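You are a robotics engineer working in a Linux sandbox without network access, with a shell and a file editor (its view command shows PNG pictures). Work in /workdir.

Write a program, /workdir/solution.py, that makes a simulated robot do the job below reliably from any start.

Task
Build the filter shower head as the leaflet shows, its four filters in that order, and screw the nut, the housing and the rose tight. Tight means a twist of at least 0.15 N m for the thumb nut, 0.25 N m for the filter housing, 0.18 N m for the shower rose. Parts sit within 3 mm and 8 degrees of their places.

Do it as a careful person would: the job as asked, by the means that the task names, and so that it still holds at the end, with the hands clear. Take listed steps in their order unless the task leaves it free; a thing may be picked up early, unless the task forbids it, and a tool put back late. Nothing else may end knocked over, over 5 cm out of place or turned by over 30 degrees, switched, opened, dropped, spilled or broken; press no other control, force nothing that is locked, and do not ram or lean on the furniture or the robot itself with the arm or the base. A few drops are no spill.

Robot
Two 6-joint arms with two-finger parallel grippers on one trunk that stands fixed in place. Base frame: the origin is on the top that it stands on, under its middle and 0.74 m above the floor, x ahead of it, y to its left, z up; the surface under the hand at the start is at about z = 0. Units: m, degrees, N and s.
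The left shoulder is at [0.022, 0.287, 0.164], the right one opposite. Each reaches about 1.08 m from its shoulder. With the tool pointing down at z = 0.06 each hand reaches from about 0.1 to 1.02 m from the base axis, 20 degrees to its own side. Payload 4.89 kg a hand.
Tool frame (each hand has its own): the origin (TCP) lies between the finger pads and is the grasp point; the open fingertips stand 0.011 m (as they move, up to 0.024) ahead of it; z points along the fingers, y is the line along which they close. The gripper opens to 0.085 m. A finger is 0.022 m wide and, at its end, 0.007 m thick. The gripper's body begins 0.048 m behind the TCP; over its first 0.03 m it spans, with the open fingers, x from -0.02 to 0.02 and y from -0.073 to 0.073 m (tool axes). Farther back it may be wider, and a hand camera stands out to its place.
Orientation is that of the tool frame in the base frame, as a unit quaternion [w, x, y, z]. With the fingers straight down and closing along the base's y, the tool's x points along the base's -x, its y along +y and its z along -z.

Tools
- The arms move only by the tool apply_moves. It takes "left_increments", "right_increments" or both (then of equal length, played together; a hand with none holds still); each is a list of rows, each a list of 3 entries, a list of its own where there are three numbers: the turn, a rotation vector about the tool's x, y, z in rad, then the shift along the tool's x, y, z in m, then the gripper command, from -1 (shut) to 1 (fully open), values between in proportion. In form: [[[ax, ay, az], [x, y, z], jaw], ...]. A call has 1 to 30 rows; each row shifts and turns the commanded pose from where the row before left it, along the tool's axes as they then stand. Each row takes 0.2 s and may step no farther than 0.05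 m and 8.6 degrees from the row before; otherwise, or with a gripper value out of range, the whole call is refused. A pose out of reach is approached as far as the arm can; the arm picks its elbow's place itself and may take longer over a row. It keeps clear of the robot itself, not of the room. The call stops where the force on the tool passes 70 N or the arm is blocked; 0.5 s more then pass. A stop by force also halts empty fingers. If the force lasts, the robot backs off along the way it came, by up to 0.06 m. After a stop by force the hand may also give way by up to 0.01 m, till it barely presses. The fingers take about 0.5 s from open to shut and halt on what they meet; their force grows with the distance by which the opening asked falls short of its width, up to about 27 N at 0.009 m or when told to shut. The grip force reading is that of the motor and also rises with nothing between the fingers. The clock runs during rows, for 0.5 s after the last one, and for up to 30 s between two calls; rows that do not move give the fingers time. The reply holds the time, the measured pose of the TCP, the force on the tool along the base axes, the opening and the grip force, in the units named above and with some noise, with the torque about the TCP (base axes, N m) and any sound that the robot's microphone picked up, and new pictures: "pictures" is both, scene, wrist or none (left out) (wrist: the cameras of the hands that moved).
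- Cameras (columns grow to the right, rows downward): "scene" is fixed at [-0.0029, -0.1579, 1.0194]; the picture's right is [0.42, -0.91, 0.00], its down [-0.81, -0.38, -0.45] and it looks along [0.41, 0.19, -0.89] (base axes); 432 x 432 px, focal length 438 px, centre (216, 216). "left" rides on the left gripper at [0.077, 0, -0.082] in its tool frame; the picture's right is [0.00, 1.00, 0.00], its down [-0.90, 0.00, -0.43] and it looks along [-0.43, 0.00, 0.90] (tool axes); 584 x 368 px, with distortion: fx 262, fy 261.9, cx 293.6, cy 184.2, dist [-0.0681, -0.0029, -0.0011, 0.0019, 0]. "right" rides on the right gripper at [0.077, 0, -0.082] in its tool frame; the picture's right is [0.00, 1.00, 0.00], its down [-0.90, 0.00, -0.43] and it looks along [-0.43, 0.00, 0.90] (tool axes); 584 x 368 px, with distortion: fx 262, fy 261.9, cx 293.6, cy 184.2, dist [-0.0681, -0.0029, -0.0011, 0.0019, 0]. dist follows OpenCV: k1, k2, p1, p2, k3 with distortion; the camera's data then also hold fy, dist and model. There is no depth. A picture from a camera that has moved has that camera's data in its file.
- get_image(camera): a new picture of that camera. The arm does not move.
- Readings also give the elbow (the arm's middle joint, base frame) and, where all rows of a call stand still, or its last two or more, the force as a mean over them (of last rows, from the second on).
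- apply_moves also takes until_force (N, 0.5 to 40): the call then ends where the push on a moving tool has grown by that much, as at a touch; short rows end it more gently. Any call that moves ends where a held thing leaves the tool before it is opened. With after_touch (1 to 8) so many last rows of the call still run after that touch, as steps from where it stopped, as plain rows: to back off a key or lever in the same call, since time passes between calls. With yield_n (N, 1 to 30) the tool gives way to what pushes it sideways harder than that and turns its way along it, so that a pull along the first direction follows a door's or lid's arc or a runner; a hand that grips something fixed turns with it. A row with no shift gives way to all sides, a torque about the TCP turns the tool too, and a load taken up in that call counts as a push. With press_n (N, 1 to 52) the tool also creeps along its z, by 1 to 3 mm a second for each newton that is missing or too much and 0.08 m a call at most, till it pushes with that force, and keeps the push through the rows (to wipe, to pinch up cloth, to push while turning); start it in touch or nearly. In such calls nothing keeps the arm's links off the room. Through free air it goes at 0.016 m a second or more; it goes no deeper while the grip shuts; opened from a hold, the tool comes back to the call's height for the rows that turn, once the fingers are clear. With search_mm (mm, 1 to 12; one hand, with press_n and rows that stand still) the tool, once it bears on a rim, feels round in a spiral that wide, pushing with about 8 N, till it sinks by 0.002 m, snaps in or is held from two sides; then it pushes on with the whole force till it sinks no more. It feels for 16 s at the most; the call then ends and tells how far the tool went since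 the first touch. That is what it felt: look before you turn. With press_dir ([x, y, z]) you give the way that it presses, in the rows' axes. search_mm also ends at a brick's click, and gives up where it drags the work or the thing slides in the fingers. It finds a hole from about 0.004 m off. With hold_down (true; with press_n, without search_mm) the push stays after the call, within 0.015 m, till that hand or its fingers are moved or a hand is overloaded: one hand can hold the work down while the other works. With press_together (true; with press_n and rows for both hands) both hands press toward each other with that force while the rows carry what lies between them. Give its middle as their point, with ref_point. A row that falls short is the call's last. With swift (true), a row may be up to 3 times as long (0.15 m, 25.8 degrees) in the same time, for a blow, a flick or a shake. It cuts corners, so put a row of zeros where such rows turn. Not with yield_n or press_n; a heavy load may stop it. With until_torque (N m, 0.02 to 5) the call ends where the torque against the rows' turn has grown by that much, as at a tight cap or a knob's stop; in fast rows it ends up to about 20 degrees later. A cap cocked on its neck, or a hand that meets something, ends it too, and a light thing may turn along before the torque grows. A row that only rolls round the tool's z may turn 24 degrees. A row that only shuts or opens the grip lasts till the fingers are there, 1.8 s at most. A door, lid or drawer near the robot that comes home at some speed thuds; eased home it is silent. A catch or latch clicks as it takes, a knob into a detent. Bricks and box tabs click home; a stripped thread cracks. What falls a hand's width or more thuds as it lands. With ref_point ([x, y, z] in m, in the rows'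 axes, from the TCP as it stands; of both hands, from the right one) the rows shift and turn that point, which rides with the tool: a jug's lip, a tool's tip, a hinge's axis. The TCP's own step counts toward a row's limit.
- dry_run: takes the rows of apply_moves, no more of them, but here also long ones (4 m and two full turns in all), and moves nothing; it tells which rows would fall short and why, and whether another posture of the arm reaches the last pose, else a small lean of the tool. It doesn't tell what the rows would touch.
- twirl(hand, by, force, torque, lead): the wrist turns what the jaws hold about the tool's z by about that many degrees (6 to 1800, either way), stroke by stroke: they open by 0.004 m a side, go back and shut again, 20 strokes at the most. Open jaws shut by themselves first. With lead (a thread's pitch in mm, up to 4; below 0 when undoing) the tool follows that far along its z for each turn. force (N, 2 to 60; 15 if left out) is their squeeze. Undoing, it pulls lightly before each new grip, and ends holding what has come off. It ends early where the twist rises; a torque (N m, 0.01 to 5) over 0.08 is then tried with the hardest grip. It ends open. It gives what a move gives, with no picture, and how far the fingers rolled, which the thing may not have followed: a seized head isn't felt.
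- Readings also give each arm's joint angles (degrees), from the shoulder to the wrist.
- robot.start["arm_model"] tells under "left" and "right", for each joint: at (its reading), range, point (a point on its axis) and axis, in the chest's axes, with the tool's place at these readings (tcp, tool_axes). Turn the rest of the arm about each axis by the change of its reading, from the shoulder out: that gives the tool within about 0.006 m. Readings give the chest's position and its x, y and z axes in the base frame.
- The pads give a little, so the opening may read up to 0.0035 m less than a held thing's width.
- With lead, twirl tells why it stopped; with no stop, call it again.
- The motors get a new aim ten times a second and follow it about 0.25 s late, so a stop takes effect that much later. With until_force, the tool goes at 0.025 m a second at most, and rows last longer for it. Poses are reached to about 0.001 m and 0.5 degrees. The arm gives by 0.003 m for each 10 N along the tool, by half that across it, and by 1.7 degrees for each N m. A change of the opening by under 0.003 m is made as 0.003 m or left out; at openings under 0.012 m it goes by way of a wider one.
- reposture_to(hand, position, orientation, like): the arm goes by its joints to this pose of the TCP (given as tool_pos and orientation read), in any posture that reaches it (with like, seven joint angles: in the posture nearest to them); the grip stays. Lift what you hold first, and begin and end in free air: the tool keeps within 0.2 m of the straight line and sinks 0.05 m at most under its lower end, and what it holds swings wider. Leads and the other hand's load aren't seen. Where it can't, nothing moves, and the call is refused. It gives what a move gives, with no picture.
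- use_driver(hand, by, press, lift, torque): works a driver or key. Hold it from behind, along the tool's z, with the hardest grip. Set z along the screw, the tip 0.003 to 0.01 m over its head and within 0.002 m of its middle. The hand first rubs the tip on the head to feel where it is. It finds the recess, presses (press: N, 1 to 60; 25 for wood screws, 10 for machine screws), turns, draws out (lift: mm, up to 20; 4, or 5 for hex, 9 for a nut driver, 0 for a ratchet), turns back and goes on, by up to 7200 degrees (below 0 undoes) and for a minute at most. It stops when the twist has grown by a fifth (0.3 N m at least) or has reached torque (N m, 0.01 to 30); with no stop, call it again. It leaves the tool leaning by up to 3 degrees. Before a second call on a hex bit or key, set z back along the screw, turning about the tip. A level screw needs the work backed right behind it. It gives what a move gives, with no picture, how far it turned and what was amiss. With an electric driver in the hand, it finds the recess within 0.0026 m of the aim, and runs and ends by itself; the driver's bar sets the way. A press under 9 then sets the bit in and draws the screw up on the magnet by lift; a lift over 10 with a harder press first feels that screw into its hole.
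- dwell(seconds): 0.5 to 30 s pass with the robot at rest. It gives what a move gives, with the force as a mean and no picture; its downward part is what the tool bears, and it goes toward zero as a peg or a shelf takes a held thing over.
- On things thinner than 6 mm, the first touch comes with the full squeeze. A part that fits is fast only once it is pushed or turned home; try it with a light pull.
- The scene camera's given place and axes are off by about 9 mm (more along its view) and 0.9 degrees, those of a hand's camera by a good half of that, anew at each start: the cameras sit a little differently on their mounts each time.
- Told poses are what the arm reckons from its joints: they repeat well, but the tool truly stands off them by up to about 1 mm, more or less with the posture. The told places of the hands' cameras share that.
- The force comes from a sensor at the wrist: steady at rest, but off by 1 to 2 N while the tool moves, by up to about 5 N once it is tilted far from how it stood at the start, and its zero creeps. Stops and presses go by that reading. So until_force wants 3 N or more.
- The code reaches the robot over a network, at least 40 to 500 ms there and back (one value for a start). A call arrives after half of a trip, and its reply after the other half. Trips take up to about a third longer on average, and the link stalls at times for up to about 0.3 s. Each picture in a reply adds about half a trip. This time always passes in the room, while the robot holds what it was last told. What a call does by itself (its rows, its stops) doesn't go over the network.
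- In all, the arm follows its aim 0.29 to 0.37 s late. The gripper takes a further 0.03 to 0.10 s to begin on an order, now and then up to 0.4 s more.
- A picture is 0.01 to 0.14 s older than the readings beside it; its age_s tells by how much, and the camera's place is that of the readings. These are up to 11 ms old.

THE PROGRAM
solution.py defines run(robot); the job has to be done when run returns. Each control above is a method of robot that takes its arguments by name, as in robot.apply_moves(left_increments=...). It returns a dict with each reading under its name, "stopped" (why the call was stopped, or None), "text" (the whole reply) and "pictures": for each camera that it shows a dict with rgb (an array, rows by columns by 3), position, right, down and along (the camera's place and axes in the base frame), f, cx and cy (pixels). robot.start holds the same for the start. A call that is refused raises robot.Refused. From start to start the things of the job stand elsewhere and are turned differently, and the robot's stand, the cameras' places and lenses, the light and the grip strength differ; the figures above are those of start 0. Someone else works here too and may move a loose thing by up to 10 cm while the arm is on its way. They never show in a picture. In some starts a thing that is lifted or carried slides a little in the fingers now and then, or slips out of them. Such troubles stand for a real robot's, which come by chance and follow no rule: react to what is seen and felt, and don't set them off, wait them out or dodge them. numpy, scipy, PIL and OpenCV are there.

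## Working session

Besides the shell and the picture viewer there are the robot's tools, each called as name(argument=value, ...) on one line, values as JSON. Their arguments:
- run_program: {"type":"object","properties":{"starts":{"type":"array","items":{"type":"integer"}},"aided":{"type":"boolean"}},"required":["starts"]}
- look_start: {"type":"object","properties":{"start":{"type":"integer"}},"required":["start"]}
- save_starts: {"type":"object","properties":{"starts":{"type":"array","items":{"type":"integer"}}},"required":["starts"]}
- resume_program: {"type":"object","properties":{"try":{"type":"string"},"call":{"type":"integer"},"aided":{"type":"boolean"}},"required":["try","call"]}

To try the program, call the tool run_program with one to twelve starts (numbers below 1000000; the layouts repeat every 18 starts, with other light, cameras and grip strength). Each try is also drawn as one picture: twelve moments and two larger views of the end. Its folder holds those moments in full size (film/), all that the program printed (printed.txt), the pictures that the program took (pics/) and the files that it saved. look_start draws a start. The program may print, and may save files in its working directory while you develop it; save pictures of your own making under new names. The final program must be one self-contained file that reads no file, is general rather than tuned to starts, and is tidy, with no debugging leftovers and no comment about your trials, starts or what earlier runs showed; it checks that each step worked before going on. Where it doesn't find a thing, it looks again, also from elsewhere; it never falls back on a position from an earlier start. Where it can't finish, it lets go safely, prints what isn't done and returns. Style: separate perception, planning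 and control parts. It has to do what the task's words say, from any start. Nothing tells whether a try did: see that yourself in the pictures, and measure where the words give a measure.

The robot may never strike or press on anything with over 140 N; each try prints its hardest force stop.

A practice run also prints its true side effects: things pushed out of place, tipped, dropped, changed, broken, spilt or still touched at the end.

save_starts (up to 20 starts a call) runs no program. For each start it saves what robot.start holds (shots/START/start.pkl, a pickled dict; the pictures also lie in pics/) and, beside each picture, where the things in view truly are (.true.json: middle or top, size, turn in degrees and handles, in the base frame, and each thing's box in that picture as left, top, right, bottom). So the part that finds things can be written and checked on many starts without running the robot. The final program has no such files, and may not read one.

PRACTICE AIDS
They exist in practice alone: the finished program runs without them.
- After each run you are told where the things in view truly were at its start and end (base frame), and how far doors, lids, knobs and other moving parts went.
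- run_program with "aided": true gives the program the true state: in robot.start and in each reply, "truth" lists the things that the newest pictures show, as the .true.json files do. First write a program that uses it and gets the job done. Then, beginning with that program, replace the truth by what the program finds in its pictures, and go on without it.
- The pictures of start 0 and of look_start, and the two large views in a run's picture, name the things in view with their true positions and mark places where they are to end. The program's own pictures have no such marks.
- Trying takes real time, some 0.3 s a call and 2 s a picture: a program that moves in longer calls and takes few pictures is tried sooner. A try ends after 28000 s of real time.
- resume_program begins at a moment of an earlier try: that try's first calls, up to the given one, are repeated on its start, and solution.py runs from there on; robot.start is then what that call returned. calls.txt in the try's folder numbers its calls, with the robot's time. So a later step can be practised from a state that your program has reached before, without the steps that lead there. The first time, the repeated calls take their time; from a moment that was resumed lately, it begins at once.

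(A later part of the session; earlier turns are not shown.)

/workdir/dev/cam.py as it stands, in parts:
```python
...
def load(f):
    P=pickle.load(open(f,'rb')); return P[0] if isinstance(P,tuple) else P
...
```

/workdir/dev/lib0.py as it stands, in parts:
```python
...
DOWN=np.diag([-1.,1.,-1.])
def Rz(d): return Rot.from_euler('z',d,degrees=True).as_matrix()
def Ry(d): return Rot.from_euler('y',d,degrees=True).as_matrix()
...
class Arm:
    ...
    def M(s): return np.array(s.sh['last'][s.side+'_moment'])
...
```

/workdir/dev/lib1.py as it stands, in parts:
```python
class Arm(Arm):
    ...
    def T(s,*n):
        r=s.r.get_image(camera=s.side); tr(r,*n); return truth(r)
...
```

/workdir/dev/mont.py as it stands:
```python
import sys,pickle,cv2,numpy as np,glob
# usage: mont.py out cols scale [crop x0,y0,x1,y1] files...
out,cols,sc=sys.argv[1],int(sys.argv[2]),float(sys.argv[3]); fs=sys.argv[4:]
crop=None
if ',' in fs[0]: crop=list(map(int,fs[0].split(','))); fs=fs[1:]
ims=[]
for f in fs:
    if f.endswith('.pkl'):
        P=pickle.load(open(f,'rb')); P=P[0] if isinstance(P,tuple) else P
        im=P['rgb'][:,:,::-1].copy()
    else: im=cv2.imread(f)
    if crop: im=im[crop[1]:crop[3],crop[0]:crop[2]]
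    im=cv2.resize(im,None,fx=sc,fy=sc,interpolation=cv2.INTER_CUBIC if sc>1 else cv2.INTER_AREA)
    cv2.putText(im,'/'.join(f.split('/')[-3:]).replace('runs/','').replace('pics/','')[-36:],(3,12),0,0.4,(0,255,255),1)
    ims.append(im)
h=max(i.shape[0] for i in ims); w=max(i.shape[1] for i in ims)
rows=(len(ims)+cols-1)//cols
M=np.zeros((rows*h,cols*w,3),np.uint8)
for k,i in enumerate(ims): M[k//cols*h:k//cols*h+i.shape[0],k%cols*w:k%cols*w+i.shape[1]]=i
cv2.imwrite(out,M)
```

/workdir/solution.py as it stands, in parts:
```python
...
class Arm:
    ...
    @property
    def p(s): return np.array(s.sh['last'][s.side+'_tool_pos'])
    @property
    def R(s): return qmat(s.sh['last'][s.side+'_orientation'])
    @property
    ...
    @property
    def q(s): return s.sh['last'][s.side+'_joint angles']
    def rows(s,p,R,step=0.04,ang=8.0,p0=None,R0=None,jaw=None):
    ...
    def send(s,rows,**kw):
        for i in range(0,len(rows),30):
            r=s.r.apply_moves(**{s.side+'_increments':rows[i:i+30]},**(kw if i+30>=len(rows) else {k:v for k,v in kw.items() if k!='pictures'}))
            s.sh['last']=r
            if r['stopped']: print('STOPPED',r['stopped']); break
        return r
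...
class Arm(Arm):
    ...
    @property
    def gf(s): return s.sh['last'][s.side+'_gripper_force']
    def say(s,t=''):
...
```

```bash
mkdir -p /workdir/src && cd /workdir && cat > dev/kin0.py <<'EOF'
import pickle,numpy as np
from scipy.spatial.transform import Rotation as Rot
exec(open('/workdir/dev/lib0.py').read())
class Kin:
    def __init__(s,start,side):
        m=start['arm_model'][side]; k=[i for i,r in enumerate(m['range']) if r[1]>r[0]]
        C=np.array(start['chest position'])
        s.k=k; s.at=np.array(m['at'])[k]; s.range=np.array(m['range'])[k]; s.pt=np.array(m['point'])[k]+C; s.ax=np.array(m['axis'])[k]
        s.tcp=np.array(m['tcp'])+C; s.R0=np.array(m['tool_axes']).T
    def fk(s,q):
        R=np.eye(3); t=np.zeros(3); P=[];A=[]
        for p,a,d in zip(s.pt,s.ax,np.radians(q-s.at)):
            P.append(R@p+t); A.append(R@a); Q=Rot.from_rotvec(a*d).as_matrix(); t=t+R@(p-Q@p); R=R@Q
        return R@s.tcp+t,R@s.R0,np.array(P),np.array(A)
    def ik(s,p,R,q):
        q=np.array(q,float)
        for i in range(100):
            t,Q,P,A=s.fk(q); e=np.r_[p-t,0.2*Rot.from_matrix(R@Q.T).as_rotvec()]
            if np.linalg.norm(e)<1e-4: return q
            J=np.vstack([np.cross(A,t-P).T,0.2*A.T]); d=np.degrees(np.linalg.solve(J.T@J+1e-5*np.eye(6),J.T@e))
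            q+=d*min(1,12/np.abs(d).max())
        return None
if __name__=='__main__':
    s=pickle.load(open('/workdir/shots/0/start.pkl','rb'))
    L=Kin(s,'left'); K=Kin(s,'right')
    def show(K,p,yaw,lean):
        q=K.at
        for f in np.linspace(0.1,1,10):
            q=K.ik(K.tcp+(np.array(p)-K.tcp)*f,Rz(yaw*f)@Ry(lean*f)@DOWN,q)
            if q is None: print(p,yaw,lean,'none'); return
        print(p,yaw,lean,q.round(0),K.fk(q)[2][2:].round(2).tolist())
    show(L,[0.5,0.29,0.85],0,-90); show(L,[0.4,0.29,0.65],0,0); show(L,[0.45,0.29,0.75],0,-45)
    for p in ([0.47,0.2,0.28],[0.42,0.31,0.04],[0.26,0.21,0.2],[0.2,0.1,0.04],[0.245,-0.225,0.04],[0.2,-0.3,0.04]): show(K,p,0,0)
    for y in (-60,-75,-90,-105,-120,-135): 
        for l in (90,65): show(K,[0.325,-0.06,0.135],y,l)
    for y in (-105,-120,-135): show(K,[0.275,-0.01,0.24],y,90)
EOF
python3 dev/kin0.py; python3 dev/mont.py v/a.png 3 1.0 runs/014_start5/film/0[3-8]*.png
```

```text
[0.5, 0.29, 0.85] 0 -90 [ -1. -20.  82. 151.  89.  -0.] [[-0.09, 0.41, 0.56], [0.26, 0.42, 0.75], [0.26, 0.29, 0.75], [0.36, 0.29, 0.85]]
[0.4, 0.29, 0.65] 0 0 [-1. -1. 41. 39. 90. -1.] [[0.05, 0.41, 0.59], [0.3, 0.42, 0.89], [0.3, 0.29, 0.89], [0.4, 0.29, 0.79]]
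[0.45, 0.29, 0.75] 0 -45 [ -1. -17.  62.  89.  89.  -1.] [[-0.07, 0.41, 0.57], [0.21, 0.42, 0.85], [0.21, 0.29, 0.85], [0.35, 0.29, 0.85]]
[0.47, 0.2, 0.28] 0 0 [46. 34. 55. 89. 90. 46.] [[0.22, -0.24, 0.52], [0.49, 0.04, 0.52], [0.4, 0.13, 0.52], [0.47, 0.2, 0.42]]
[0.42, 0.31, 0.04] 0 0 [ 54.  52.  59. 111.  90.  54.] [[0.25, -0.14, 0.42], [0.46, 0.15, 0.28], [0.36, 0.23, 0.28], [0.42, 0.31, 0.18]]
[0.26, 0.21, 0.2] 0 0 [ 61.  24.  83. 106.  90.  61.] [[0.14, -0.27, 0.55], [0.32, 0.06, 0.44], [0.21, 0.12, 0.44], [0.26, 0.21, 0.34]]
[0.2, 0.1, 0.04] 0 0 [ 61.  20. 115. 136.  90.  61.] [[0.13, -0.29, 0.56], [0.26, -0.05, 0.28], [0.15, 0.01, 0.28], [0.2, 0.1, 0.18]]
[0.245, -0.225, 0.04] 0 0 [ 17. -19. 155. 136.  90.  17.] [[-0.07, -0.45, 0.57], [0.19, -0.38, 0.28], [0.15, -0.25, 0.28], [0.24, -0.22, 0.18]]
[0.2, -0.3, 0.04] 0 0 [ -6. -53. 164. 110.  90.  -6.] [[-0.28, -0.38, 0.42], [0.09, -0.42, 0.28], [0.1, -0.29, 0.28], [0.2, -0.3, 0.18]]
[0.325, -0.06, 0.135] -60 90 [  2.  23. 122.  55.  28.  -0.] [[0.23, -0.41, 0.56], [0.45, -0.4, 0.23], [0.45, -0.27, 0.23], [0.4, -0.18, 0.14]]
[0.325, -0.06, 0.135] -60 65 [  5.   6. 130.  94.  34.  43.] [[0.1, -0.41, 0.59], [0.37, -0.38, 0.3], [0.36, -0.26, 0.3], [0.39, -0.17, 0.2]]
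[0.325, -0.06, 0.135] -75 90 [ -1.  17. 132.  59.  16.  -0.] [[0.18, -0.42, 0.57], [0.38, -0.42, 0.23], [0.39, -0.29, 0.23], [0.36, -0.2, 0.14]]
[0.325, -0.06, 0.135] -75 65 [  3.  -0. 143. 117.  28.  62.] [[0.06, -0.41, 0.59], [0.3, -0.4, 0.28], [0.29, -0.28, 0.28], [0.36, -0.18, 0.2]]
[0.325, -0.06, 0.135] -90 90 [ -3.  10. 142.  62.   3.   0.] [[0.14, -0.42, 0.58], [0.32, -0.43, 0.24], [0.32, -0.3, 0.24], [0.33, -0.2, 0.14]]
[0.325, -0.06, 0.135] -90 65 [  1.   1. 155. 159.  25.  93.] [[0.07, -0.41, 0.59], [0.23, -0.41, 0.23], [0.23, -0.28, 0.23], [0.33, -0.19, 0.2]]
[0.325, -0.06, 0.135] -105 90 [ -2.  57. 147. 294.  13. 180.] [[0.42, -0.43, 0.39], [0.26, -0.42, 0.04], [0.26, -0.29, 0.04], [0.29, -0.2, 0.14]]
[0.325, -0.06, 0.135] -105 65 [  4.  16. 161. 212.  31. 129.] [[0.18, -0.41, 0.57], [0.19, -0.4, 0.18], [0.19, -0.28, 0.18], [0.29, -0.18, 0.2]]
[0.325, -0.06, 0.135] -120 90 [  6.  62. 151. 303.  36. 180.] [[0.43, -0.37, 0.36], [0.22, -0.4, 0.04], [0.2, -0.27, 0.04], [0.25, -0.18, 0.14]]
[0.325, -0.06, 0.135] -120 65 [ 12.  27. 162. 244.  48. 155.] [[0.25, -0.37, 0.54], [0.19, -0.39, 0.16], [0.16, -0.26, 0.16], [0.26, -0.17, 0.2]]
[0.325, -0.06, 0.135] -135 90 [ 24.  62. 151. 303.  69. 180.] [[0.4, -0.26, 0.37], [0.21, -0.35, 0.04], [0.15, -0.23, 0.04], [0.22, -0.16, 0.14]]
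[0.325, -0.06, 0.135] -135 65 [ 27.  29. 160. 253.  73. 172.] [[0.24, -0.32, 0.54], [0.19, -0.35, 0.15], [0.13, -0.23, 0.15], [0.23, -0.15, 0.2]]
[0.275, -0.01, 0.24] -105 90 [ 14.  30. 153. 273.  29. 180.] [[0.26, -0.36, 0.53], [0.24, -0.37, 0.14], [0.21, -0.24, 0.14], [0.24, -0.15, 0.24]]
[0.275, -0.01, 0.24] -120 90 [ 28.  30. 155. 276.  58. 180.] [[0.25, -0.31, 0.53], [0.21, -0.33, 0.14], [0.15, -0.22, 0.14], [0.2, -0.13, 0.24]]
[0.275, -0.01, 0.24] -135 90 [ 46.  30. 151. 271.  91. 180.] [[0.2, -0.26, 0.53], [0.2, -0.27, 0.14], [0.1, -0.18, 0.14], [0.17, -0.11, 0.24]]
```

View /workdir/v/a.png

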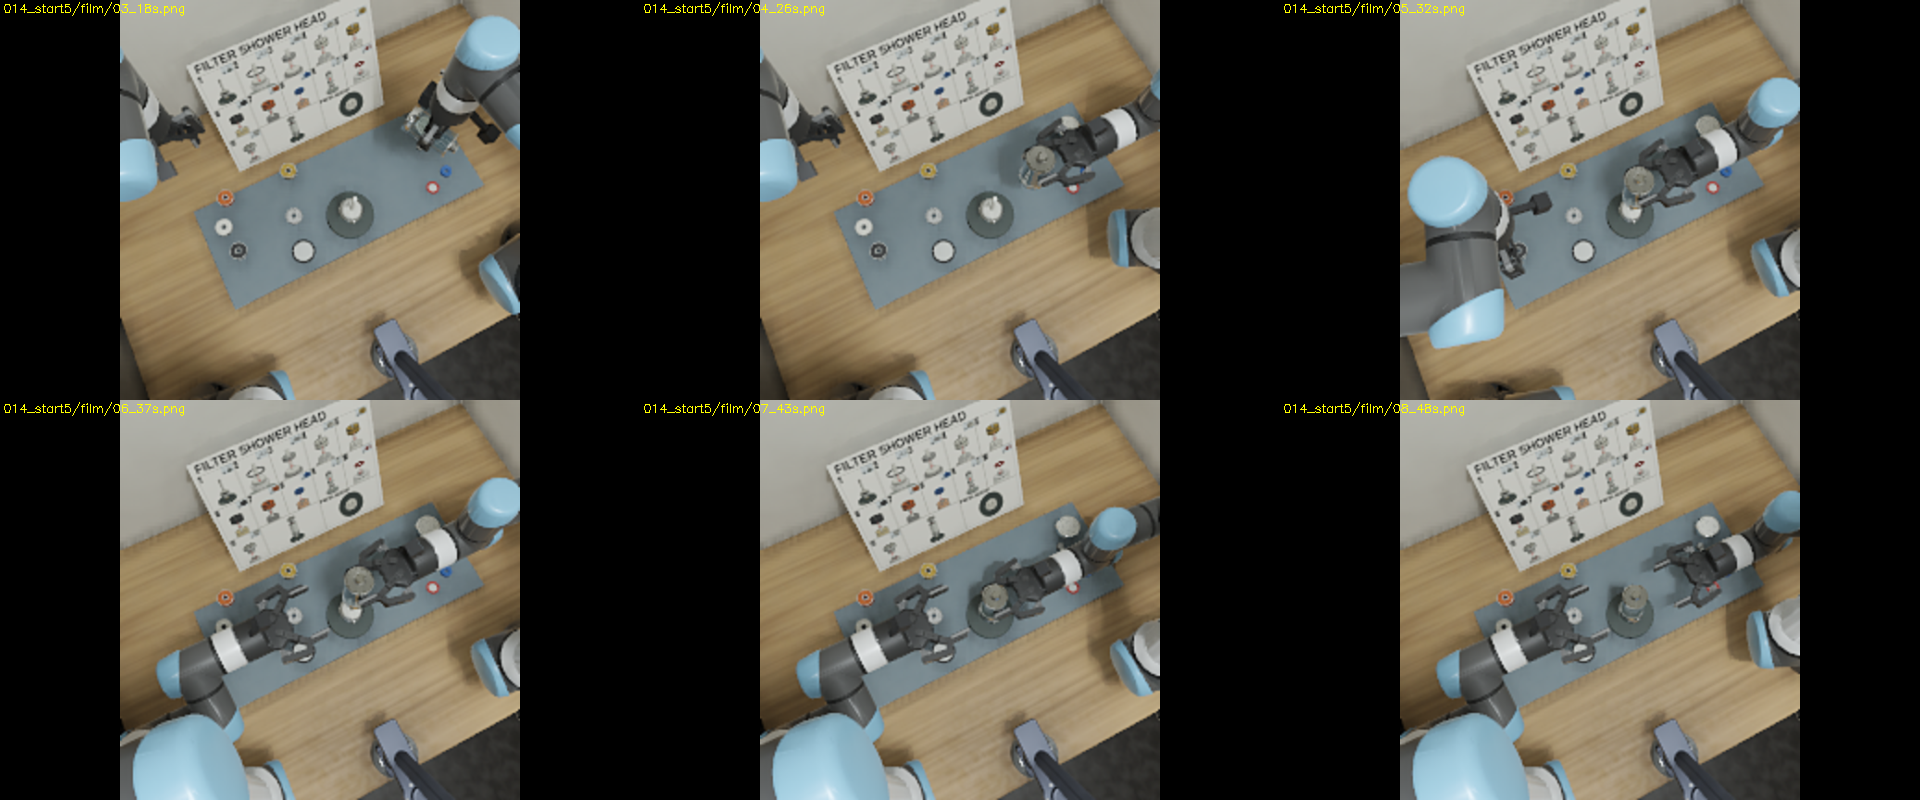

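```bash
cd /workdir && cat > src/s0_head.py <<'EOF'
"""Builds the filter shower head with the right arm and its hand camera.

The file has five parts: shapes and geometry, perception, planning, control, and the job.
Lengths are in metres and angles in degrees. A hand pose is a position with a yaw about the
vertical and a lean about the closing line; a positive lean lifts the camera.
"""
from dataclasses import dataclass, field, replace

import cv2
import numpy as np

# ======================================================================================
# Shapes and geometry
# ======================================================================================

MM = 0.001
UP = np.array([0.0, 0.0, 1.0])
DOWN = np.diag([-1.0, 1.0, -1.0])


def unit(v):
    v = np.asarray(v, float)
    return v / np.maximum(np.linalg.norm(v, axis=-1, keepdims=True), 1e-12)


def rotation(vector):
    """Matrix of a rotation vector in radians."""
    return cv2.Rodrigues(np.asarray(vector, float))[0]


def rotation_vector(matrix):
    sine = 0.5 * np.array([matrix[2, 1] - matrix[1, 2], matrix[0, 2] - matrix[2, 0],
                           matrix[1, 0] - matrix[0, 1]])
    return unit(sine) * np.arctan2(np.linalg.norm(sine), (np.trace(matrix) - 1) / 2)


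def quaternion_matrix(q):
    q = np.asarray(q, float)
    return rotation(unit(q[1:]) * 2 * np.arctan2(np.linalg.norm(q[1:]), q[0]))


def across(axis):
    """Two unit vectors square to the axis and to each other."""
    first = unit(np.cross(axis, np.eye(3)[np.argmin(np.abs(axis))]))
    return first, np.cross(axis, first)


def direction(heading, tilt=90.0):
    """Unit vector that tilts from the vertical toward the heading."""
    h, t = np.radians(heading), np.radians(tilt)
    return np.array([np.sin(t) * np.cos(h), np.sin(t) * np.sin(h), np.cos(t)])


def heading_of(v):
    return float(np.degrees(np.arctan2(v[1], v[0])))


def tilt_of(v):
    return float(np.degrees(np.arctan2(np.hypot(v[0], v[1]), v[2])))


def wrap(angle):
    return (angle + 180.0) % 360.0 - 180.0


def flat_distance(a, b):
    return float(np.hypot(a[0] - b[0], a[1] - b[1]))


def fingertip(opening):
    """How far the fingertips stand ahead of the TCP at this opening."""
    return float(np.interp(opening / MM, [0, 14, 28, 40, 57, 70, 85],
                           [23.6, 24.1, 23.7, 22.4, 19.4, 15.9, 10.8])) * MM


@dataclass(frozen=True, eq=False)
class Pose:
    """A pose of the hand."""
    position: np.ndarray
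    yaw: float = 0.0
    lean: float = 0.0

    @property
    def axes(self):
        return (rotation([0, 0, np.radians(self.yaw)]) @ rotation([0, np.radians(self.lean), 0])
                @ DOWN)

    def shifted(self, by):
        return replace(self, position=self.position + by)

    def raised(self, by):
        return self.shifted(UP * by)

    def at_height(self, z):
        return self.raised(z - self.position[2])

    def backed(self, by):
        return self.shifted(-self.axes[:, 2] * by)

    def toward(self, other, share):
        return Pose(self.position + (other.position - self.position) * share,
                    self.yaw + (other.yaw - self.yaw) * share,
                    self.lean + (other.lean - self.lean) * share)

    def gap(self, other):
        """Distance and angle to another pose."""
        return (float(np.linalg.norm(other.position - self.position)),
                float(np.hypot(other.yaw - self.yaw, other.lean - self.lean)))
EOF
cat > src/s4_control.py <<'EOF'


# ======================================================================================
# Control
# ======================================================================================

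class Setback(Exception):
    """A step did not work; it may be tried again."""


class Dropped(Setback):
    """The held part has left the fingers."""


class Arm:
    """One arm. Keeps track of the pose that it was last told, as rows build on that."""

    ROW_TIME = 0.2

    def __init__(self, robot, side):
        self.robot, self.side = robot, side
        self.reply = robot.start
        self.jaw = self.opening
        self.aim = Pose(self.position)
        self._adopt_measured()

    def _read(self, name):
        return np.array(self.reply[f"{self.side}_{name}"], float)

    position = property(lambda self: self._read("tool_pos"))
    axes = property(lambda self: quaternion_matrix(self._read("orientation")))
    force = property(lambda self: self._read("force"))
    moment = property(lambda self: self._read("moment"))
    opening = property(lambda self: float(self._read("opening")))
    squeeze = property(lambda self: float(self._read("gripper_force")))
    joints = property(lambda self: self._read("joint angles"))

    def _adopt_measured(self, near_yaw=None):
        """Takes the measured pose as the commanded one."""
        axes = self._aim_axes = self.axes
        near_yaw = self.aim.yaw if near_yaw is None else near_yaw
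        yaw = near_yaw + wrap(heading_of(axes[:, 1]) - 90.0 - near_yaw)
        lean = np.degrees(np.arctan2(-axes[:, 2] @ direction(yaw), -axes[2, 2]))
        self.aim = Pose(self.position, yaw, float(lean))

    def _row(self, turn=(0, 0, 0), shift=(0, 0, 0)):
        command = float(np.clip(self.jaw / 0.085 * 2 - 1, -1, 1))
        return [[float(v) for v in turn], [float(v) for v in shift], command]

    def _follow(self, poses, **options):
        """Plays one row for each pose. Returns why the arm stopped short, or None."""
        for first in range(0, len(poses), 30):
            rows, wrist, yaw = [], self.joints[-1], self.aim.yaw
            for pose in poses[first:first + 30]:
                axes = pose.axes
                rows.append(self._row(rotation_vector(self._aim_axes.T @ axes),
                                      self._aim_axes.T @ (pose.position - self.aim.position)))
                self.aim, self._aim_axes = pose, axes
            self.reply = self.robot.apply_moves(**{f"{self.side}_increments": rows}, **options)
            stopped = self.reply["stopped"]
            if stopped:
                self._adopt_measured(yaw - (self.joints[-1] - wrist))
                if "left the tool" in stopped:
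                    raise Dropped("it left the fingers")
                return stopped
        return None

    def _line(self, start, goal, speed):
        """Poses along a straight line, easing in and out."""
        distance, angle = start.gap(goal)
        count = int(np.ceil(max(distance / (speed * self.ROW_TIME), angle / 7.5, 1)))
        weights = np.ones(count) if count == 1 else np.r_[0.5, np.ones(count - 1), 0.5]
        return [start.toward(goal, share) for share in np.cumsum(weights) / weights.sum()]

    def move(self, *goals, speed=0.15):
        """Moves through free air along straight lines."""
        for _ in range(2):
            poses, start = [], self.aim
            for goal in goals:
                poses += self._line(start, goal, speed)
                start = goal
            stopped = self._follow(poses)
            if stopped:
                raise Setback(f"the arm was stopped: {stopped}")
            askew = np.degrees(np.linalg.norm(rotation_vector(self.axes.T @ start.axes)))
            if np.linalg.norm(self.position - start.position) < 2 * MM and askew < 1:
                return
            self._adopt_measured()
            goals = goals[-1:]
        raise Setback("the arm did not reach its aim")

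    def settle(self, goal, tolerance=0.3 * MM):
        """Comes to a pose exactly. The arm ignores very small steps, so it goes by a hop."""
        self.move(goal, speed=0.05)
        for _ in range(3):
            miss = (goal.position - self.position) * [1, 1, 0]
            if np.linalg.norm(miss) < tolerance:
                break
            exact = self.aim.shifted(miss)
            self._follow([exact.raised(2 * MM), exact])

    def feel(self, by, force=3.0, step=1.5 * MM):
        """Shifts the hand slowly. Returns whether it touched something on the way."""
        count = int(np.ceil(np.linalg.norm(by) / step))
        start = self.aim
        return bool(self._follow([start.shifted(by * (i + 1) / count) for i in range(count)],
                                 until_force=force))

    def roll(self, angle, lead=0.0, step=23.0, **options):
        """Turns the upright hand clockwise, following a thread. Returns whether it stopped."""
        count = int(np.ceil(abs(angle) / step))
        start = self.aim
        goal = replace(start.raised(-lead * angle / 360), yaw=start.yaw - angle)
        return bool(self._follow([start.toward(goal, (i + 1) / count) for i in range(count)],
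                                 **options))

    def grip(self, opening):
        self.jaw = opening
        self._follow([self.aim])

    def rest(self, rows=3):
        """Stands still, so that the readings are steady means."""
        self._follow([self.aim] * rows)

    def picture(self):
        self.reply = self.robot.get_image(camera=self.side)
        return self.reply["pictures"][self.side]
EOF
cat > dev/collect.py <<'EOF'
import pickle
CAMP=np.array([0.077,0,-0.082]); CAMD=np.array([-0.43,0,0.9027])
def run(robot):
    A=Arm(robot,'right'); L=Arm(robot,'left'); log=[]; T={}
    def snap(tag):
        P=A.picture(); tr={t['name']:t for t in A.reply.get('truth') or []}; T.update(tr)
        log.append(dict(tag=tag,P=P,p=A.position,R=A.axes,w=A.opening,truth=tr)); return tr
    L.move(L.aim.at_height(0.5),Pose(np.array([0.45,0.29,0.72]),0,-30)); A.reply=L.reply
    def survey(tag):
        A.grip(0.085); A.move(A.aim.at_height(max(0.30,A.position[2])))
        for y in (-0.27,-0.03,0.2):
            A.move(Pose(np.array([0.43,y,0.29]),0,15)); snap(tag)
    def close(tag,names):
        for n in names:
            if n not in T: continue
            c=np.array(T[n]['centre']); d=c-B; yaw=0.0
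            if np.hypot(*d[:2])<0.2: yaw=wrap(heading_of(d)-180); yaw=yaw+360 if yaw<-135 else yaw
            z=0.2 if np.hypot(*d[:2])<0.11 else max(c[2]+0.085,0.11)
            try:
                A.move(A.aim.at_height(0.23),Pose(np.array([c[0],c[1],0.23]),yaw,0),Pose(np.array([c[0],c[1],z]),yaw,0)); snap(tag+':'+n)
                A.move(A.aim.shifted(-A.aim.axes[:,0]*0.04+UP*0.03) if np.hypot(*d[:2])>0.2 else Pose(np.array([c[0],c[1],0.21])-A.aim.axes[:,0]*0.05,yaw,0)); snap(tag+':'+n)
            except Setback as e: print('close',n,e)
    try:
        survey('survey')
        B=np.array(T['filter base']['centre'])*[1,1,0]
        for yaw,lean,z,dx in [(0,0,0.215,0),(-80,0,0.215,0),(80,0,0.215,0),(160,0,0.215,0),(80,-25,0.215,0),(0,30,0.215,0),(-70,40,0.215,0)]:
            A.move(Pose(B+[0,0,z],yaw,lean)); snap('cal')
        names=['sealing ring','strainer','fleece filter','zinc filter','carbon filter','ceramic filter','thumb nut','filter housing','washer','shower rose']
        close('close',names)
        rng=np.random.default_rng(int(abs(robot.start['pictures']['right']['rgb'].astype(int).sum()))%1000)
        for n,D,H,w,ztip in [('sealing ring',.057,.004,.0562,.0145),('strainer',.04,.008,.034,.0135),('zinc filter',.04,.016,.034,.014),('fleece filter',.04,.016,.034,.014),('thumb nut',.028,.011,.022,.014),('washer',.032,.004,.0312,.0145),('shower rose',.058,.042,.05,.026)]:
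            try:
                c=np.array(T[n]['centre'])
                if T[n]['tilt']>5 or np.hypot(*(c-B)[:2])<0.09: continue
                d=c-B; yaw=0.0
                if np.hypot(*d[:2])<0.2: yaw=wrap(heading_of(d)-180); yaw=yaw+360 if yaw<-135 else yaw
                if n=='sealing ring': yaw=0.0
                g=Pose(np.array([c[0],c[1],ztip+fingertip(D)]),yaw,0)
                A.grip(D+0.011); A.move(A.aim.at_height(0.23),g.at_height(0.23),g.raised(0.05))
                tr=snap('pre:'+n)
                if n not in tr or np.linalg.norm(np.array(tr[n]['centre'])-c)>0.002: print('moved',n); continue
                A.settle(g.raised(0.02)); 
                if A.feel(-UP*0.02,step=0.004): print('touch',n); A.move(g.raised(0.05)); continue
                A.grip(w); w0=A.opening; gf=A.squeeze; A.move(g.raised(0.012),speed=0.008); A.move(g.raised(0.04)); snap('hand:'+n)
                A.move(g.at_height(0.215),Pose(B+[0,0,0.215])); tr=snap('over:'+n)
                ok=n in tr and tr[n]['centre'][2]>0.15
                r=rng.uniform(0.025,0.11); h=heading_of(d)+rng.uniform(-30,30)
                A.move(Pose(B+direction(h)*r+UP*0.215)); A.grip(D+0.012); A.rest(8); tr=snap('drop:'+n)
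                t=tr.get(n); print(n,w0,gf,ok,'r',round(r,3),t and (np.round(np.array(t['centre'])-B,3).tolist(),t['tilt']))
            except Setback as e: print(n,e)
        survey('survey2')
        close('close2',['sealing ring','strainer','zinc filter','fleece filter','thumb nut','filter housing','washer','shower rose'])
    finally:
        pickle.dump(log,open('log.pkl','wb'))
EOF
cat src/s0_head.py src/s4_control.py dev/collect.py > solution.py; python3 -c "import solution"
```

```text
(no output)
```

run_program(starts=[108,111,116,117,121,125], aided=true)

```text
start 108: the program crashed; ended at 9 s after 5 calls; force stops 0; side effects: none; picture: runs/019_start108/film.png
truly, at the start (base frame, m): sealing ring middle [0.295, 0.08, 0.023], turned -90.0 degrees; strainer middle [0.405, 0.119, 0.016], turned -13.0 degrees; fleece filter middle [0.399, 0.204, 0.02], turned 95.0 degrees; zinc filter middle [0.441, -0.073, 0.02], turned 170.0 degrees; carbon filter middle [0.295, 0.209, 0.02], turned 116.0 degrees; ceramic filter middle [0.502, 0.242, 0.02], turned 54.0 degrees; washer middle [0.295, -0.275, 0.023], turned -90.0 degrees; thumb nut middle [0.342, -0.217, 0.018], turned 5.0 degrees; filter housing middle [0.452, -0.249, 0.039], turned 21.0 degrees; shower rose middle [0.465, -0.354, 0.033], turned 40.0 degrees; shower head leaflet middle [0.651, -0.108, 0.133], turned -89.0 degrees; shower parts board middle [0.375, -0.06, 0.012], turned -90.0 degrees; filter base middle [0.325, -0.06, 0.088], turned -90.0 degrees
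truly, at the end (base frame, m): sealing ring middle [0.295, 0.08, 0.023], turned -90.0 degrees; strainer middle [0.405, 0.119, 0.016], turned -13.0 degrees; fleece filter middle [0.399, 0.204, 0.02], turned 95.0 degrees; zinc filter middle [0.441, -0.073, 0.02], turned 170.0 degrees; carbon filter middle [0.295, 0.209, 0.02], turned 116.0 degrees; ceramic filter middle [0.502, 0.242, 0.02], turned 54.0 degrees; washer middle [0.295, -0.275, 0.023], turned -90.0 degrees; thumb nut middle [0.342, -0.217, 0.018], turned 5.0 degrees; filter housing middle [0.452, -0.249, 0.039], turned 21.0 degrees; shower rose middle [0.465, -0.354, 0.033], turned 40.0 degrees; shower head leaflet middle [0.651, -0.108, 0.133], turned -89.0 degrees; filter base middle [0.325, -0.06, 0.088], turned -90.0 degrees; shower parts board middle [0.375, -0.06, 0.012], turned -90.0 degrees
Traceback (most recent call last):
  File "solution.py", line 259, in run
    survey('survey')
    ~~~~~~^^^^^^^^^^
  File "solution.py", line 247, in survey
    A.move(Pose(np.array([0.43,y,0.29]),0,15)); snap(tag)
                                                ~~~~^^^^^
  File "solution.py", line 242, in snap
    log.append(dict(tag=tag,P=P,p=A.position,R=A.axes,w=A.opening,truth=tr)); return tr
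                                  ^^^^^^^^^^
  File "solution.py", line 138, in <lambda>
    position = property(lambda self: self._read("tool_pos"))
                                     ~~~~~~~~~~^^^^^^^^^^^^
  File "solution.py", line 136, in _read
    return np.array(self.reply[f"{self.side}_{name}"], float)
                    ~~~~~~~~~~^^^^^^^^^^^^^^^^^^^^^^^
KeyError: 'right_tool_pos'

start 111: the program crashed; ended at 8 s after 5 calls; force stops 0; side effects: none; picture: runs/019_start111/film.png
truly, at the start (base frame, m): sealing ring middle [0.295, 0.08, 0.023], turned -90.0 degrees; strainer middle [0.479, -0.092, 0.016], turned 161.0 degrees; fleece filter middle [0.446, 0.242, 0.02], turned 155.0 degrees; zinc filter middle [0.491, 0.076, 0.02], turned 71.0 degrees; carbon filter middle [0.354, 0.231, 0.02], turned -169.0 degrees; ceramic filter middle [0.381, 0.167, 0.02], turned -60.0 degrees; washer middle [0.295, -0.275, 0.023], turned -90.0 degrees; thumb nut middle [0.344, -0.355, 0.018], turned 94.0 degrees; filter housing middle [0.402, -0.192, 0.039], turned -153.0 degrees; shower rose middle [0.428, -0.418, 0.023], turned -66.0 degrees; shower head leaflet middle [0.632, -0.054, 0.133], turned -89.0 degrees; filter base middle [0.325, -0.06, 0.088], turned -90.0 degrees; shower parts board middle [0.375, -0.06, 0.012], turned -90.0 degrees
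truly, at the end (base frame, m): sealing ring middle [0.295, 0.08, 0.023], turned -90.0 degrees; strainer middle [0.479, -0.092, 0.016], turned 161.0 degrees; fleece filter middle [0.446, 0.242, 0.02], turned 155.0 degrees; zinc filter middle [0.491, 0.076, 0.02], turned 71.0 degrees; carbon filter middle [0.354, 0.231, 0.02], turned -169.0 degrees; ceramic filter middle [0.381, 0.167, 0.02], turned -60.0 degrees; washer middle [0.295, -0.275, 0.023], turned -90.0 degrees; thumb nut middle [0.344, -0.355, 0.018], turned 94.0 degrees; filter housing middle [0.402, -0.192, 0.039], turned -153.0 degrees; shower rose middle [0.428, -0.418, 0.023], turned -66.0 degrees; filter base middle [0.325, -0.06, 0.088], turned -90.0 degrees; shower head leaflet middle [0.632, -0.054, 0.133], turned -89.0 degrees; shower parts board middle [0.375, -0.06, 0.012], turned -90.0 degrees
Traceback (most recent call last):
  File "solution.py", line 259, in run
    survey('survey')
    ~~~~~~^^^^^^^^^^
  File "solution.py", line 247, in survey
    A.move(Pose(np.array([0.43,y,0.29]),0,15)); snap(tag)
                                                ~~~~^^^^^
  File "solution.py", line 242, in snap
    log.append(dict(tag=tag,P=P,p=A.position,R=A.axes,w=A.opening,truth=tr)); return tr
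                                  ^^^^^^^^^^
  File "solution.py", line 138, in <lambda>
    position = property(lambda self: self._read("tool_pos"))
                                     ~~~~~~~~~~^^^^^^^^^^^^
  File "solution.py", line 136, in _read
    return np.array(self.reply[f"{self.side}_{name}"], float)
                    ~~~~~~~~~~^^^^^^^^^^^^^^^^^^^^^^^
KeyError: 'right_tool_pos'

start 116: the program crashed; ended at 8 s after 5 calls; force stops 0; side effects: none; picture: runs/019_start116/film.png
truly, at the start (base frame, m): sealing ring middle [0.295, 0.08, 0.023], turned -90.0 degrees; strainer middle [0.461, -0.076, 0.016], turned -53.0 degrees; fleece filter middle [0.424, 0.228, 0.02], turned 162.0 degrees; zinc filter middle [0.459, 0.105, 0.02], turned -171.0 degrees; carbon filter middle [0.314, 0.151, 0.02], turned 125.0 degrees; ceramic filter middle [0.51, 0.217, 0.018], turned -163.0 degrees; washer middle [0.295, -0.275, 0.023], turned -90.0 degrees; thumb nut middle [0.481, -0.342, 0.018], turned -96.0 degrees; filter housing middle [0.455, -0.186, 0.039], turned -178.0 degrees; shower rose middle [0.376, -0.394, 0.033], turned -64.0 degrees; shower head leaflet middle [0.641, -0.109, 0.133], turned -88.0 degrees; shower parts board middle [0.375, -0.06, 0.012], turned -90.0 degrees; filter base middle [0.325, -0.06, 0.088], turned -90.0 degrees
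truly, at the end (base frame, m): sealing ring middle [0.295, 0.08, 0.023], turned -90.0 degrees; strainer middle [0.461, -0.076, 0.016], turned -53.0 degrees; fleece filter middle [0.424, 0.228, 0.02], turned 162.0 degrees; zinc filter middle [0.459, 0.105, 0.02], turned -171.0 degrees; carbon filter middle [0.314, 0.151, 0.02], turned 125.0 degrees; ceramic filter middle [0.51, 0.217, 0.018], turned -163.0 degrees; washer middle [0.295, -0.275, 0.023], turned -90.0 degrees; thumb nut middle [0.481, -0.342, 0.018], turned -96.0 degrees; filter housing middle [0.455, -0.186, 0.039], turned -178.0 degrees; shower rose middle [0.376, -0.394, 0.033], turned -64.0 degrees; shower head leaflet middle [0.641, -0.109, 0.133], turned -88.0 degrees; filter base middle [0.325, -0.06, 0.088], turned -90.0 degrees; shower parts board middle [0.375, -0.06, 0.012], turned -90.0 degrees
Traceback (most recent call last):
  File "solution.py", line 259, in run
    survey('survey')
    ~~~~~~^^^^^^^^^^
  File "solution.py", line 247, in survey
    A.move(Pose(np.array([0.43,y,0.29]),0,15)); snap(tag)
                                                ~~~~^^^^^
  File "solution.py", line 242, in snap
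    log.append(dict(tag=tag,P=P,p=A.position,R=A.axes,w=A.opening,truth=tr)); return tr
                                  ^^^^^^^^^^
  File "solution.py", line 138, in <lambda>
    position = property(lambda self: self._read("tool_pos"))
                                     ~~~~~~~~~~^^^^^^^^^^^^
  File "solution.py", line 136, in _read
    return np.array(self.reply[f"{self.side}_{name}"], float)
                    ~~~~~~~~~~^^^^^^^^^^^^^^^^^^^^^^^
KeyError: 'right_tool_pos'

start 117: the program crashed; ended at 8 s after 5 calls; force stops 0; side effects: none; picture: runs/019_start117/film.png
truly, at the start (base frame, m): sealing ring middle [0.245, 0.08, 0.023], turned -90.0 degrees; strainer middle [0.308, 0.15, 0.016], turned 123.0 degrees; fleece filter middle [0.467, 0.235, 0.015], turned 158.0 degrees; zinc filter middle [0.309, -0.205, 0.02], turned 25.0 degrees; carbon filter middle [0.358, 0.249, 0.02], turned -13.0 degrees; ceramic filter middle [0.41, 0.165, 0.02], turned -90.0 degrees; washer middle [0.245, -0.275, 0.023], turned -90.0 degrees; thumb nut middle [0.244, -0.164, 0.018], turned -113.0 degrees; filter housing middle [0.394, -0.177, 0.039], turned 15.0 degrees; shower rose middle [0.393, -0.311, 0.033], turned 83.0 degrees; shower head leaflet middle [0.597, -0.124, 0.133], turned -91.0 degrees; shower parts board middle [0.325, -0.06, 0.012], turned -90.0 degrees; filter base middle [0.275, -0.06, 0.088], turned -90.0 degrees
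truly, at the end (base frame, m): sealing ring middle [0.245, 0.08, 0.023], turned -90.0 degrees; strainer middle [0.308, 0.15, 0.016], turned 123.0 degrees; fleece filter middle [0.467, 0.235, 0.015], turned 158.0 degrees; zinc filter middle [0.309, -0.205, 0.02], turned 25.0 degrees; carbon filter middle [0.358, 0.249, 0.02], turned -13.0 degrees; ceramic filter middle [0.41, 0.165, 0.02], turned -90.0 degrees; washer middle [0.245, -0.275, 0.023], turned -90.0 degrees; thumb nut middle [0.244, -0.164, 0.018], turned -113.0 degrees; filter housing middle [0.394, -0.177, 0.039], turned 15.0 degrees; shower rose middle [0.393, -0.311, 0.033], turned 83.0 degrees; shower head leaflet middle [0.597, -0.124, 0.133], turned -91.0 degrees; filter base middle [0.275, -0.06, 0.088], turned -90.0 degrees; shower parts board middle [0.325, -0.06, 0.012], turned -90.0 degrees
Traceback (most recent call last):
  File "solution.py", line 259, in run
    survey('survey')
    ~~~~~~^^^^^^^^^^
  File "solution.py", line 247, in survey
    A.move(Pose(np.array([0.43,y,0.29]),0,15)); snap(tag)
                                                ~~~~^^^^^
  File "solution.py", line 242, in snap
    log.append(dict(tag=tag,P=P,p=A.position,R=A.axes,w=A.opening,truth=tr)); return tr
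                                  ^^^^^^^^^^
  File "solution.py", line 138, in <lambda>
    position = property(lambda self: self._read("tool_pos"))
                                     ~~~~~~~~~~^^^^^^^^^^^^
  File "solution.py", line 136, in _read
    return np.array(self.reply[f"{self.side}_{name}"], float)
                    ~~~~~~~~~~^^^^^^^^^^^^^^^^^^^^^^^
KeyError: 'right_tool_pos'

start 121: the program crashed; ended at 9 s after 5 calls; force stops 0; side effects: none; picture: runs/019_start121/film.png
truly, at the start (base frame, m): sealing ring middle [0.245, 0.08, 0.023], turned -90.0 degrees; strainer middle [0.394, -0.069, 0.016], turned -56.0 degrees; fleece filter middle [0.461, 0.248, 0.018], turned 145.0 degrees; zinc filter middle [0.402, 0.004, 0.02], turned 84.0 degrees; carbon filter middle [0.296, 0.185, 0.02], turned -4.0 degrees; ceramic filter middle [0.379, 0.165, 0.02], turned 22.0 degrees; washer middle [0.245, -0.275, 0.023], turned -90.0 degrees; thumb nut middle [0.272, -0.175, 0.018], turned 167.0 degrees; filter housing middle [0.434, -0.25, 0.039], turned -175.0 degrees; shower rose middle [0.318, -0.394, 0.033], turned 115.0 degrees; shower head leaflet middle [0.595, -0.053, 0.133], turned -91.0 degrees; shower parts board middle [0.325, -0.06, 0.012], turned -90.0 degrees; filter base middle [0.275, -0.06, 0.088], turned -90.0 degrees
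truly, at the end (base frame, m): sealing ring middle [0.245, 0.08, 0.023], turned -90.0 degrees; strainer middle [0.394, -0.069, 0.016], turned -56.0 degrees; fleece filter middle [0.461, 0.248, 0.018], turned 145.0 degrees; zinc filter middle [0.402, 0.004, 0.02], turned 84.0 degrees; carbon filter middle [0.296, 0.185, 0.02], turned -4.0 degrees; ceramic filter middle [0.379, 0.165, 0.02], turned 22.0 degrees; washer middle [0.245, -0.275, 0.023], turned -90.0 degrees; thumb nut middle [0.272, -0.175, 0.018], turned 167.0 degrees; filter housing middle [0.434, -0.25, 0.039], turned -175.0 degrees; shower rose middle [0.318, -0.394, 0.033], turned 115.0 degrees; shower head leaflet middle [0.595, -0.053, 0.133], turned -91.0 degrees; filter base middle [0.275, -0.06, 0.088], turned -90.0 degrees; shower parts board middle [0.325, -0.06, 0.012], turned -90.0 degrees
Traceback (most recent call last):
  File "solution.py", line 259, in run
    survey('survey')
    ~~~~~~^^^^^^^^^^
  File "solution.py", line 247, in survey
    A.move(Pose(np.array([0.43,y,0.29]),0,15)); snap(tag)
                                                ~~~~^^^^^
  File "solution.py", line 242, in snap
    log.append(dict(tag=tag,P=P,p=A.position,R=A.axes,w=A.opening,truth=tr)); return tr
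                                  ^^^^^^^^^^
  File "solution.py", line 138, in <lambda>
    position = property(lambda self: self._read("tool_pos"))
                                     ~~~~~~~~~~^^^^^^^^^^^^
  File "solution.py", line 136, in _read
    return np.array(self.reply[f"{self.side}_{name}"], float)
                    ~~~~~~~~~~^^^^^^^^^^^^^^^^^^^^^^^
KeyError: 'right_tool_pos'

start 125: the program crashed; ended at 8 s after 5 calls; force stops 0; side effects: none; picture: runs/019_start125/film.png
truly, at the start (base frame, m): sealing ring middle [0.295, 0.08, 0.023], turned -90.0 degrees; strainer middle [0.438, 0.08, 0.016], turned 127.0 degrees; fleece filter middle [0.484, 0.173, 0.02], turned -93.0 degrees; zinc filter middle [0.465, -0.193, 0.02], turned -154.0 degrees; carbon filter middle [0.513, 0.239, 0.017], turned 47.0 degrees; ceramic filter middle [0.327, 0.206, 0.02], turned 0.0 degrees; washer middle [0.295, -0.275, 0.023], turned -90.0 degrees; thumb nut middle [0.319, -0.225, 0.018], turned 58.0 degrees; filter housing middle [0.486, -0.054, 0.039], turned 158.0 degrees; shower rose middle [0.329, -0.348, 0.033], turned -92.0 degrees; shower head leaflet middle [0.645, -0.038, 0.133], turned -90.0 degrees; filter base middle [0.325, -0.06, 0.088], turned -90.0 degrees; shower parts board middle [0.375, -0.06, 0.012], turned -90.0 degrees
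truly, at the end (base frame, m): sealing ring middle [0.295, 0.08, 0.023], turned -90.0 degrees; strainer middle [0.438, 0.08, 0.016], turned 127.0 degrees; fleece filter middle [0.484, 0.173, 0.02], turned -93.0 degrees; zinc filter middle [0.465, -0.193, 0.02], turned -154.0 degrees; carbon filter middle [0.513, 0.239, 0.017], turned 47.0 degrees; ceramic filter middle [0.327, 0.206, 0.02], turned 0.0 degrees; washer middle [0.295, -0.275, 0.023], turned -90.0 degrees; thumb nut middle [0.319, -0.225, 0.018], turned 58.0 degrees; filter housing middle [0.486, -0.054, 0.039], turned 158.0 degrees; shower rose middle [0.329, -0.348, 0.033], turned -92.0 degrees; filter base middle [0.325, -0.06, 0.088], turned -90.0 degrees; shower parts board middle [0.375, -0.06, 0.012], turned -90.0 degrees; shower head leaflet middle [0.645, -0.038, 0.133], turned -90.0 degrees
Traceback (most recent call last):
  File "solution.py", line 259, in run
    survey('survey')
    ~~~~~~^^^^^^^^^^
  File "solution.py", line 247, in survey
    A.move(Pose(np.array([0.43,y,0.29]),0,15)); snap(tag)
                                                ~~~~^^^^^
  File "solution.py", line 242, in snap
    log.append(dict(tag=tag,P=P,p=A.position,R=A.axes,w=A.opening,truth=tr)); return tr
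                                  ^^^^^^^^^^
  File "solution.py", line 138, in <lambda>
    position = property(lambda self: self._read("tool_pos"))
                                     ~~~~~~~~~~^^^^^^^^^^^^
  File "solution.py", line 136, in _read
    return np.array(self.reply[f"{self.side}_{name}"], float)
                    ~~~~~~~~~~^^^^^^^^^^^^^^^^^^^^^^^
KeyError: 'right_tool_pos'
```

```bash
cd /workdir && python3 - <<'EOF'
s=open('src/s4_control.py').read()
s=s.replace('''        self.reply = self.robot.get_image(camera=self.side)
        return self.reply["pictures"][self.side]
''','''        self._follow([self.aim] * 2, pictures="wrist")
        return self.reply["pictures"][self.side]
''')
open('src/s4_control.py','w').write(s)
EOF
cat src/s0_head.py src/s4_control.py dev/collect.py > solution.py
```

```text
(no output)
```

run_program(starts=[111], aided=true)

```text
start 111: the program ran to its end; ended at 410 s after 216 calls; force stops 0; side effects: none; picture: runs/020_start111/film.png
truly, at the start (base frame, m): sealing ring middle [0.295, 0.08, 0.023], turned -90.0 degrees; strainer middle [0.479, -0.092, 0.016], turned 161.0 degrees; fleece filter middle [0.446, 0.242, 0.02], turned 155.0 degrees; zinc filter middle [0.491, 0.076, 0.02], turned 71.0 degrees; carbon filter middle [0.354, 0.231, 0.02], turned -169.0 degrees; ceramic filter middle [0.381, 0.167, 0.02], turned -60.0 degrees; washer middle [0.295, -0.275, 0.023], turned -90.0 degrees; thumb nut middle [0.344, -0.355, 0.018], turned 94.0 degrees; filter housing middle [0.402, -0.192, 0.039], turned -153.0 degrees; shower rose middle [0.428, -0.418, 0.023], turned -66.0 degrees; shower head leaflet middle [0.632, -0.054, 0.133], turned -89.0 degrees; filter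 base middle [0.325, -0.06, 0.088], turned -90.0 degrees; shower parts board middle [0.375, -0.06, 0.012], turned -90.0 degrees
truly, at the end (base frame, m): sealing ring middle [0.292, 0.075, 0.023], turned -79.0 degrees; strainer middle [0.422, -0.117, 0.016], turned 127.0 degrees; fleece filter middle [0.308, 0.042, 0.027], turned 160.0 degrees; zinc filter middle [0.361, 0.015, 0.02], turned 79.0 degrees; carbon filter middle [0.354, 0.231, 0.02], turned -169.0 degrees; ceramic filter middle [0.381, 0.167, 0.02], turned -61.0 degrees; washer middle [0.329, -0.097, 0.03], turned 99.0 degrees; thumb nut middle [0.359, -0.122, 0.026], turned 35.0 degrees; filter housing middle [0.397, -0.204, 0.039], turned -114.0 degrees; shower rose middle [0.428, -0.418, 0.023], turned -66.0 degrees; shower parts board middle [0.375, -0.06, 0.012], turned -90.0 degrees; filter base middle [0.325, -0.06, 0.088], turned -90.0 degrees; shower head leaflet middle [0.632, -0.054, 0.133], turned -89.0 degrees
sealing ring 0.0568 1.3 False r 0.104 ([-0.033, 0.136, 0.023], 11)
strainer 0.0394 18.1 True r 0.068 ([0.097, -0.057, 0.016], 180)
zinc filter 0.0391 18.5 True r 0.083 ([0.036, 0.075, 0.02], 0)
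fleece filter 0.0394 18.4 True r 0.042 ([-0.017, 0.102, 0.027], 22)
thumb nut 0.0286 18.9 True r 0.053 ([0.034, -0.062, 0.026], 90)
washer 0.032 0.6 True r 0.033 ([0.004, -0.037, 0.03], 180)
```

```bash
cd /workdir && cat > dev/lm.py <<'EOF'
import sys,pickle,cv2,numpy as np
# usage: lm.py out cols scale run:pattern[:slice] ...   montage of logged pictures
out,cols,sc=sys.argv[1],int(sys.argv[2]),float(sys.argv[3]); ims=[]
for a in sys.argv[4:]:
    run,pat,*sl=a.split('@'); log=pickle.load(open(f'/workdir/runs/{run}/log.pkl','rb'))
    sel=[(i,e) for i,e in enumerate(log) if 'P' in e and (any(e['tag'].startswith(p) or str(i)==p for p in pat.split(',')))]
    if sl: sel=eval('sel['+sl[0]+']')
    for i,e in sel:
        im=cv2.resize(e['P']['rgb'][:,:,::-1].copy(),None,fx=sc,fy=sc,interpolation=cv2.INTER_CUBIC if sc>1 else cv2.INTER_AREA)
        cv2.putText(im,f"{run[-6:]} {i} {e['tag']}",(3,12),0,0.45,(0,255,255),1); ims.append(im)
h,w=ims[0].shape[:2]; M=np.zeros(((len(ims)+cols-1)//cols*h,cols*w,3),np.uint8)
for k,i in enumerate(ims): M[k//cols*h:k//cols*h+h,k%cols*w:k%cols*w+w]=i
cv2.imwrite(out,M)
EOF
python3 dev/lm.py v/a.png 3 1.0 020_start111@survey,cal@:12
```

```text
(no output)
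```

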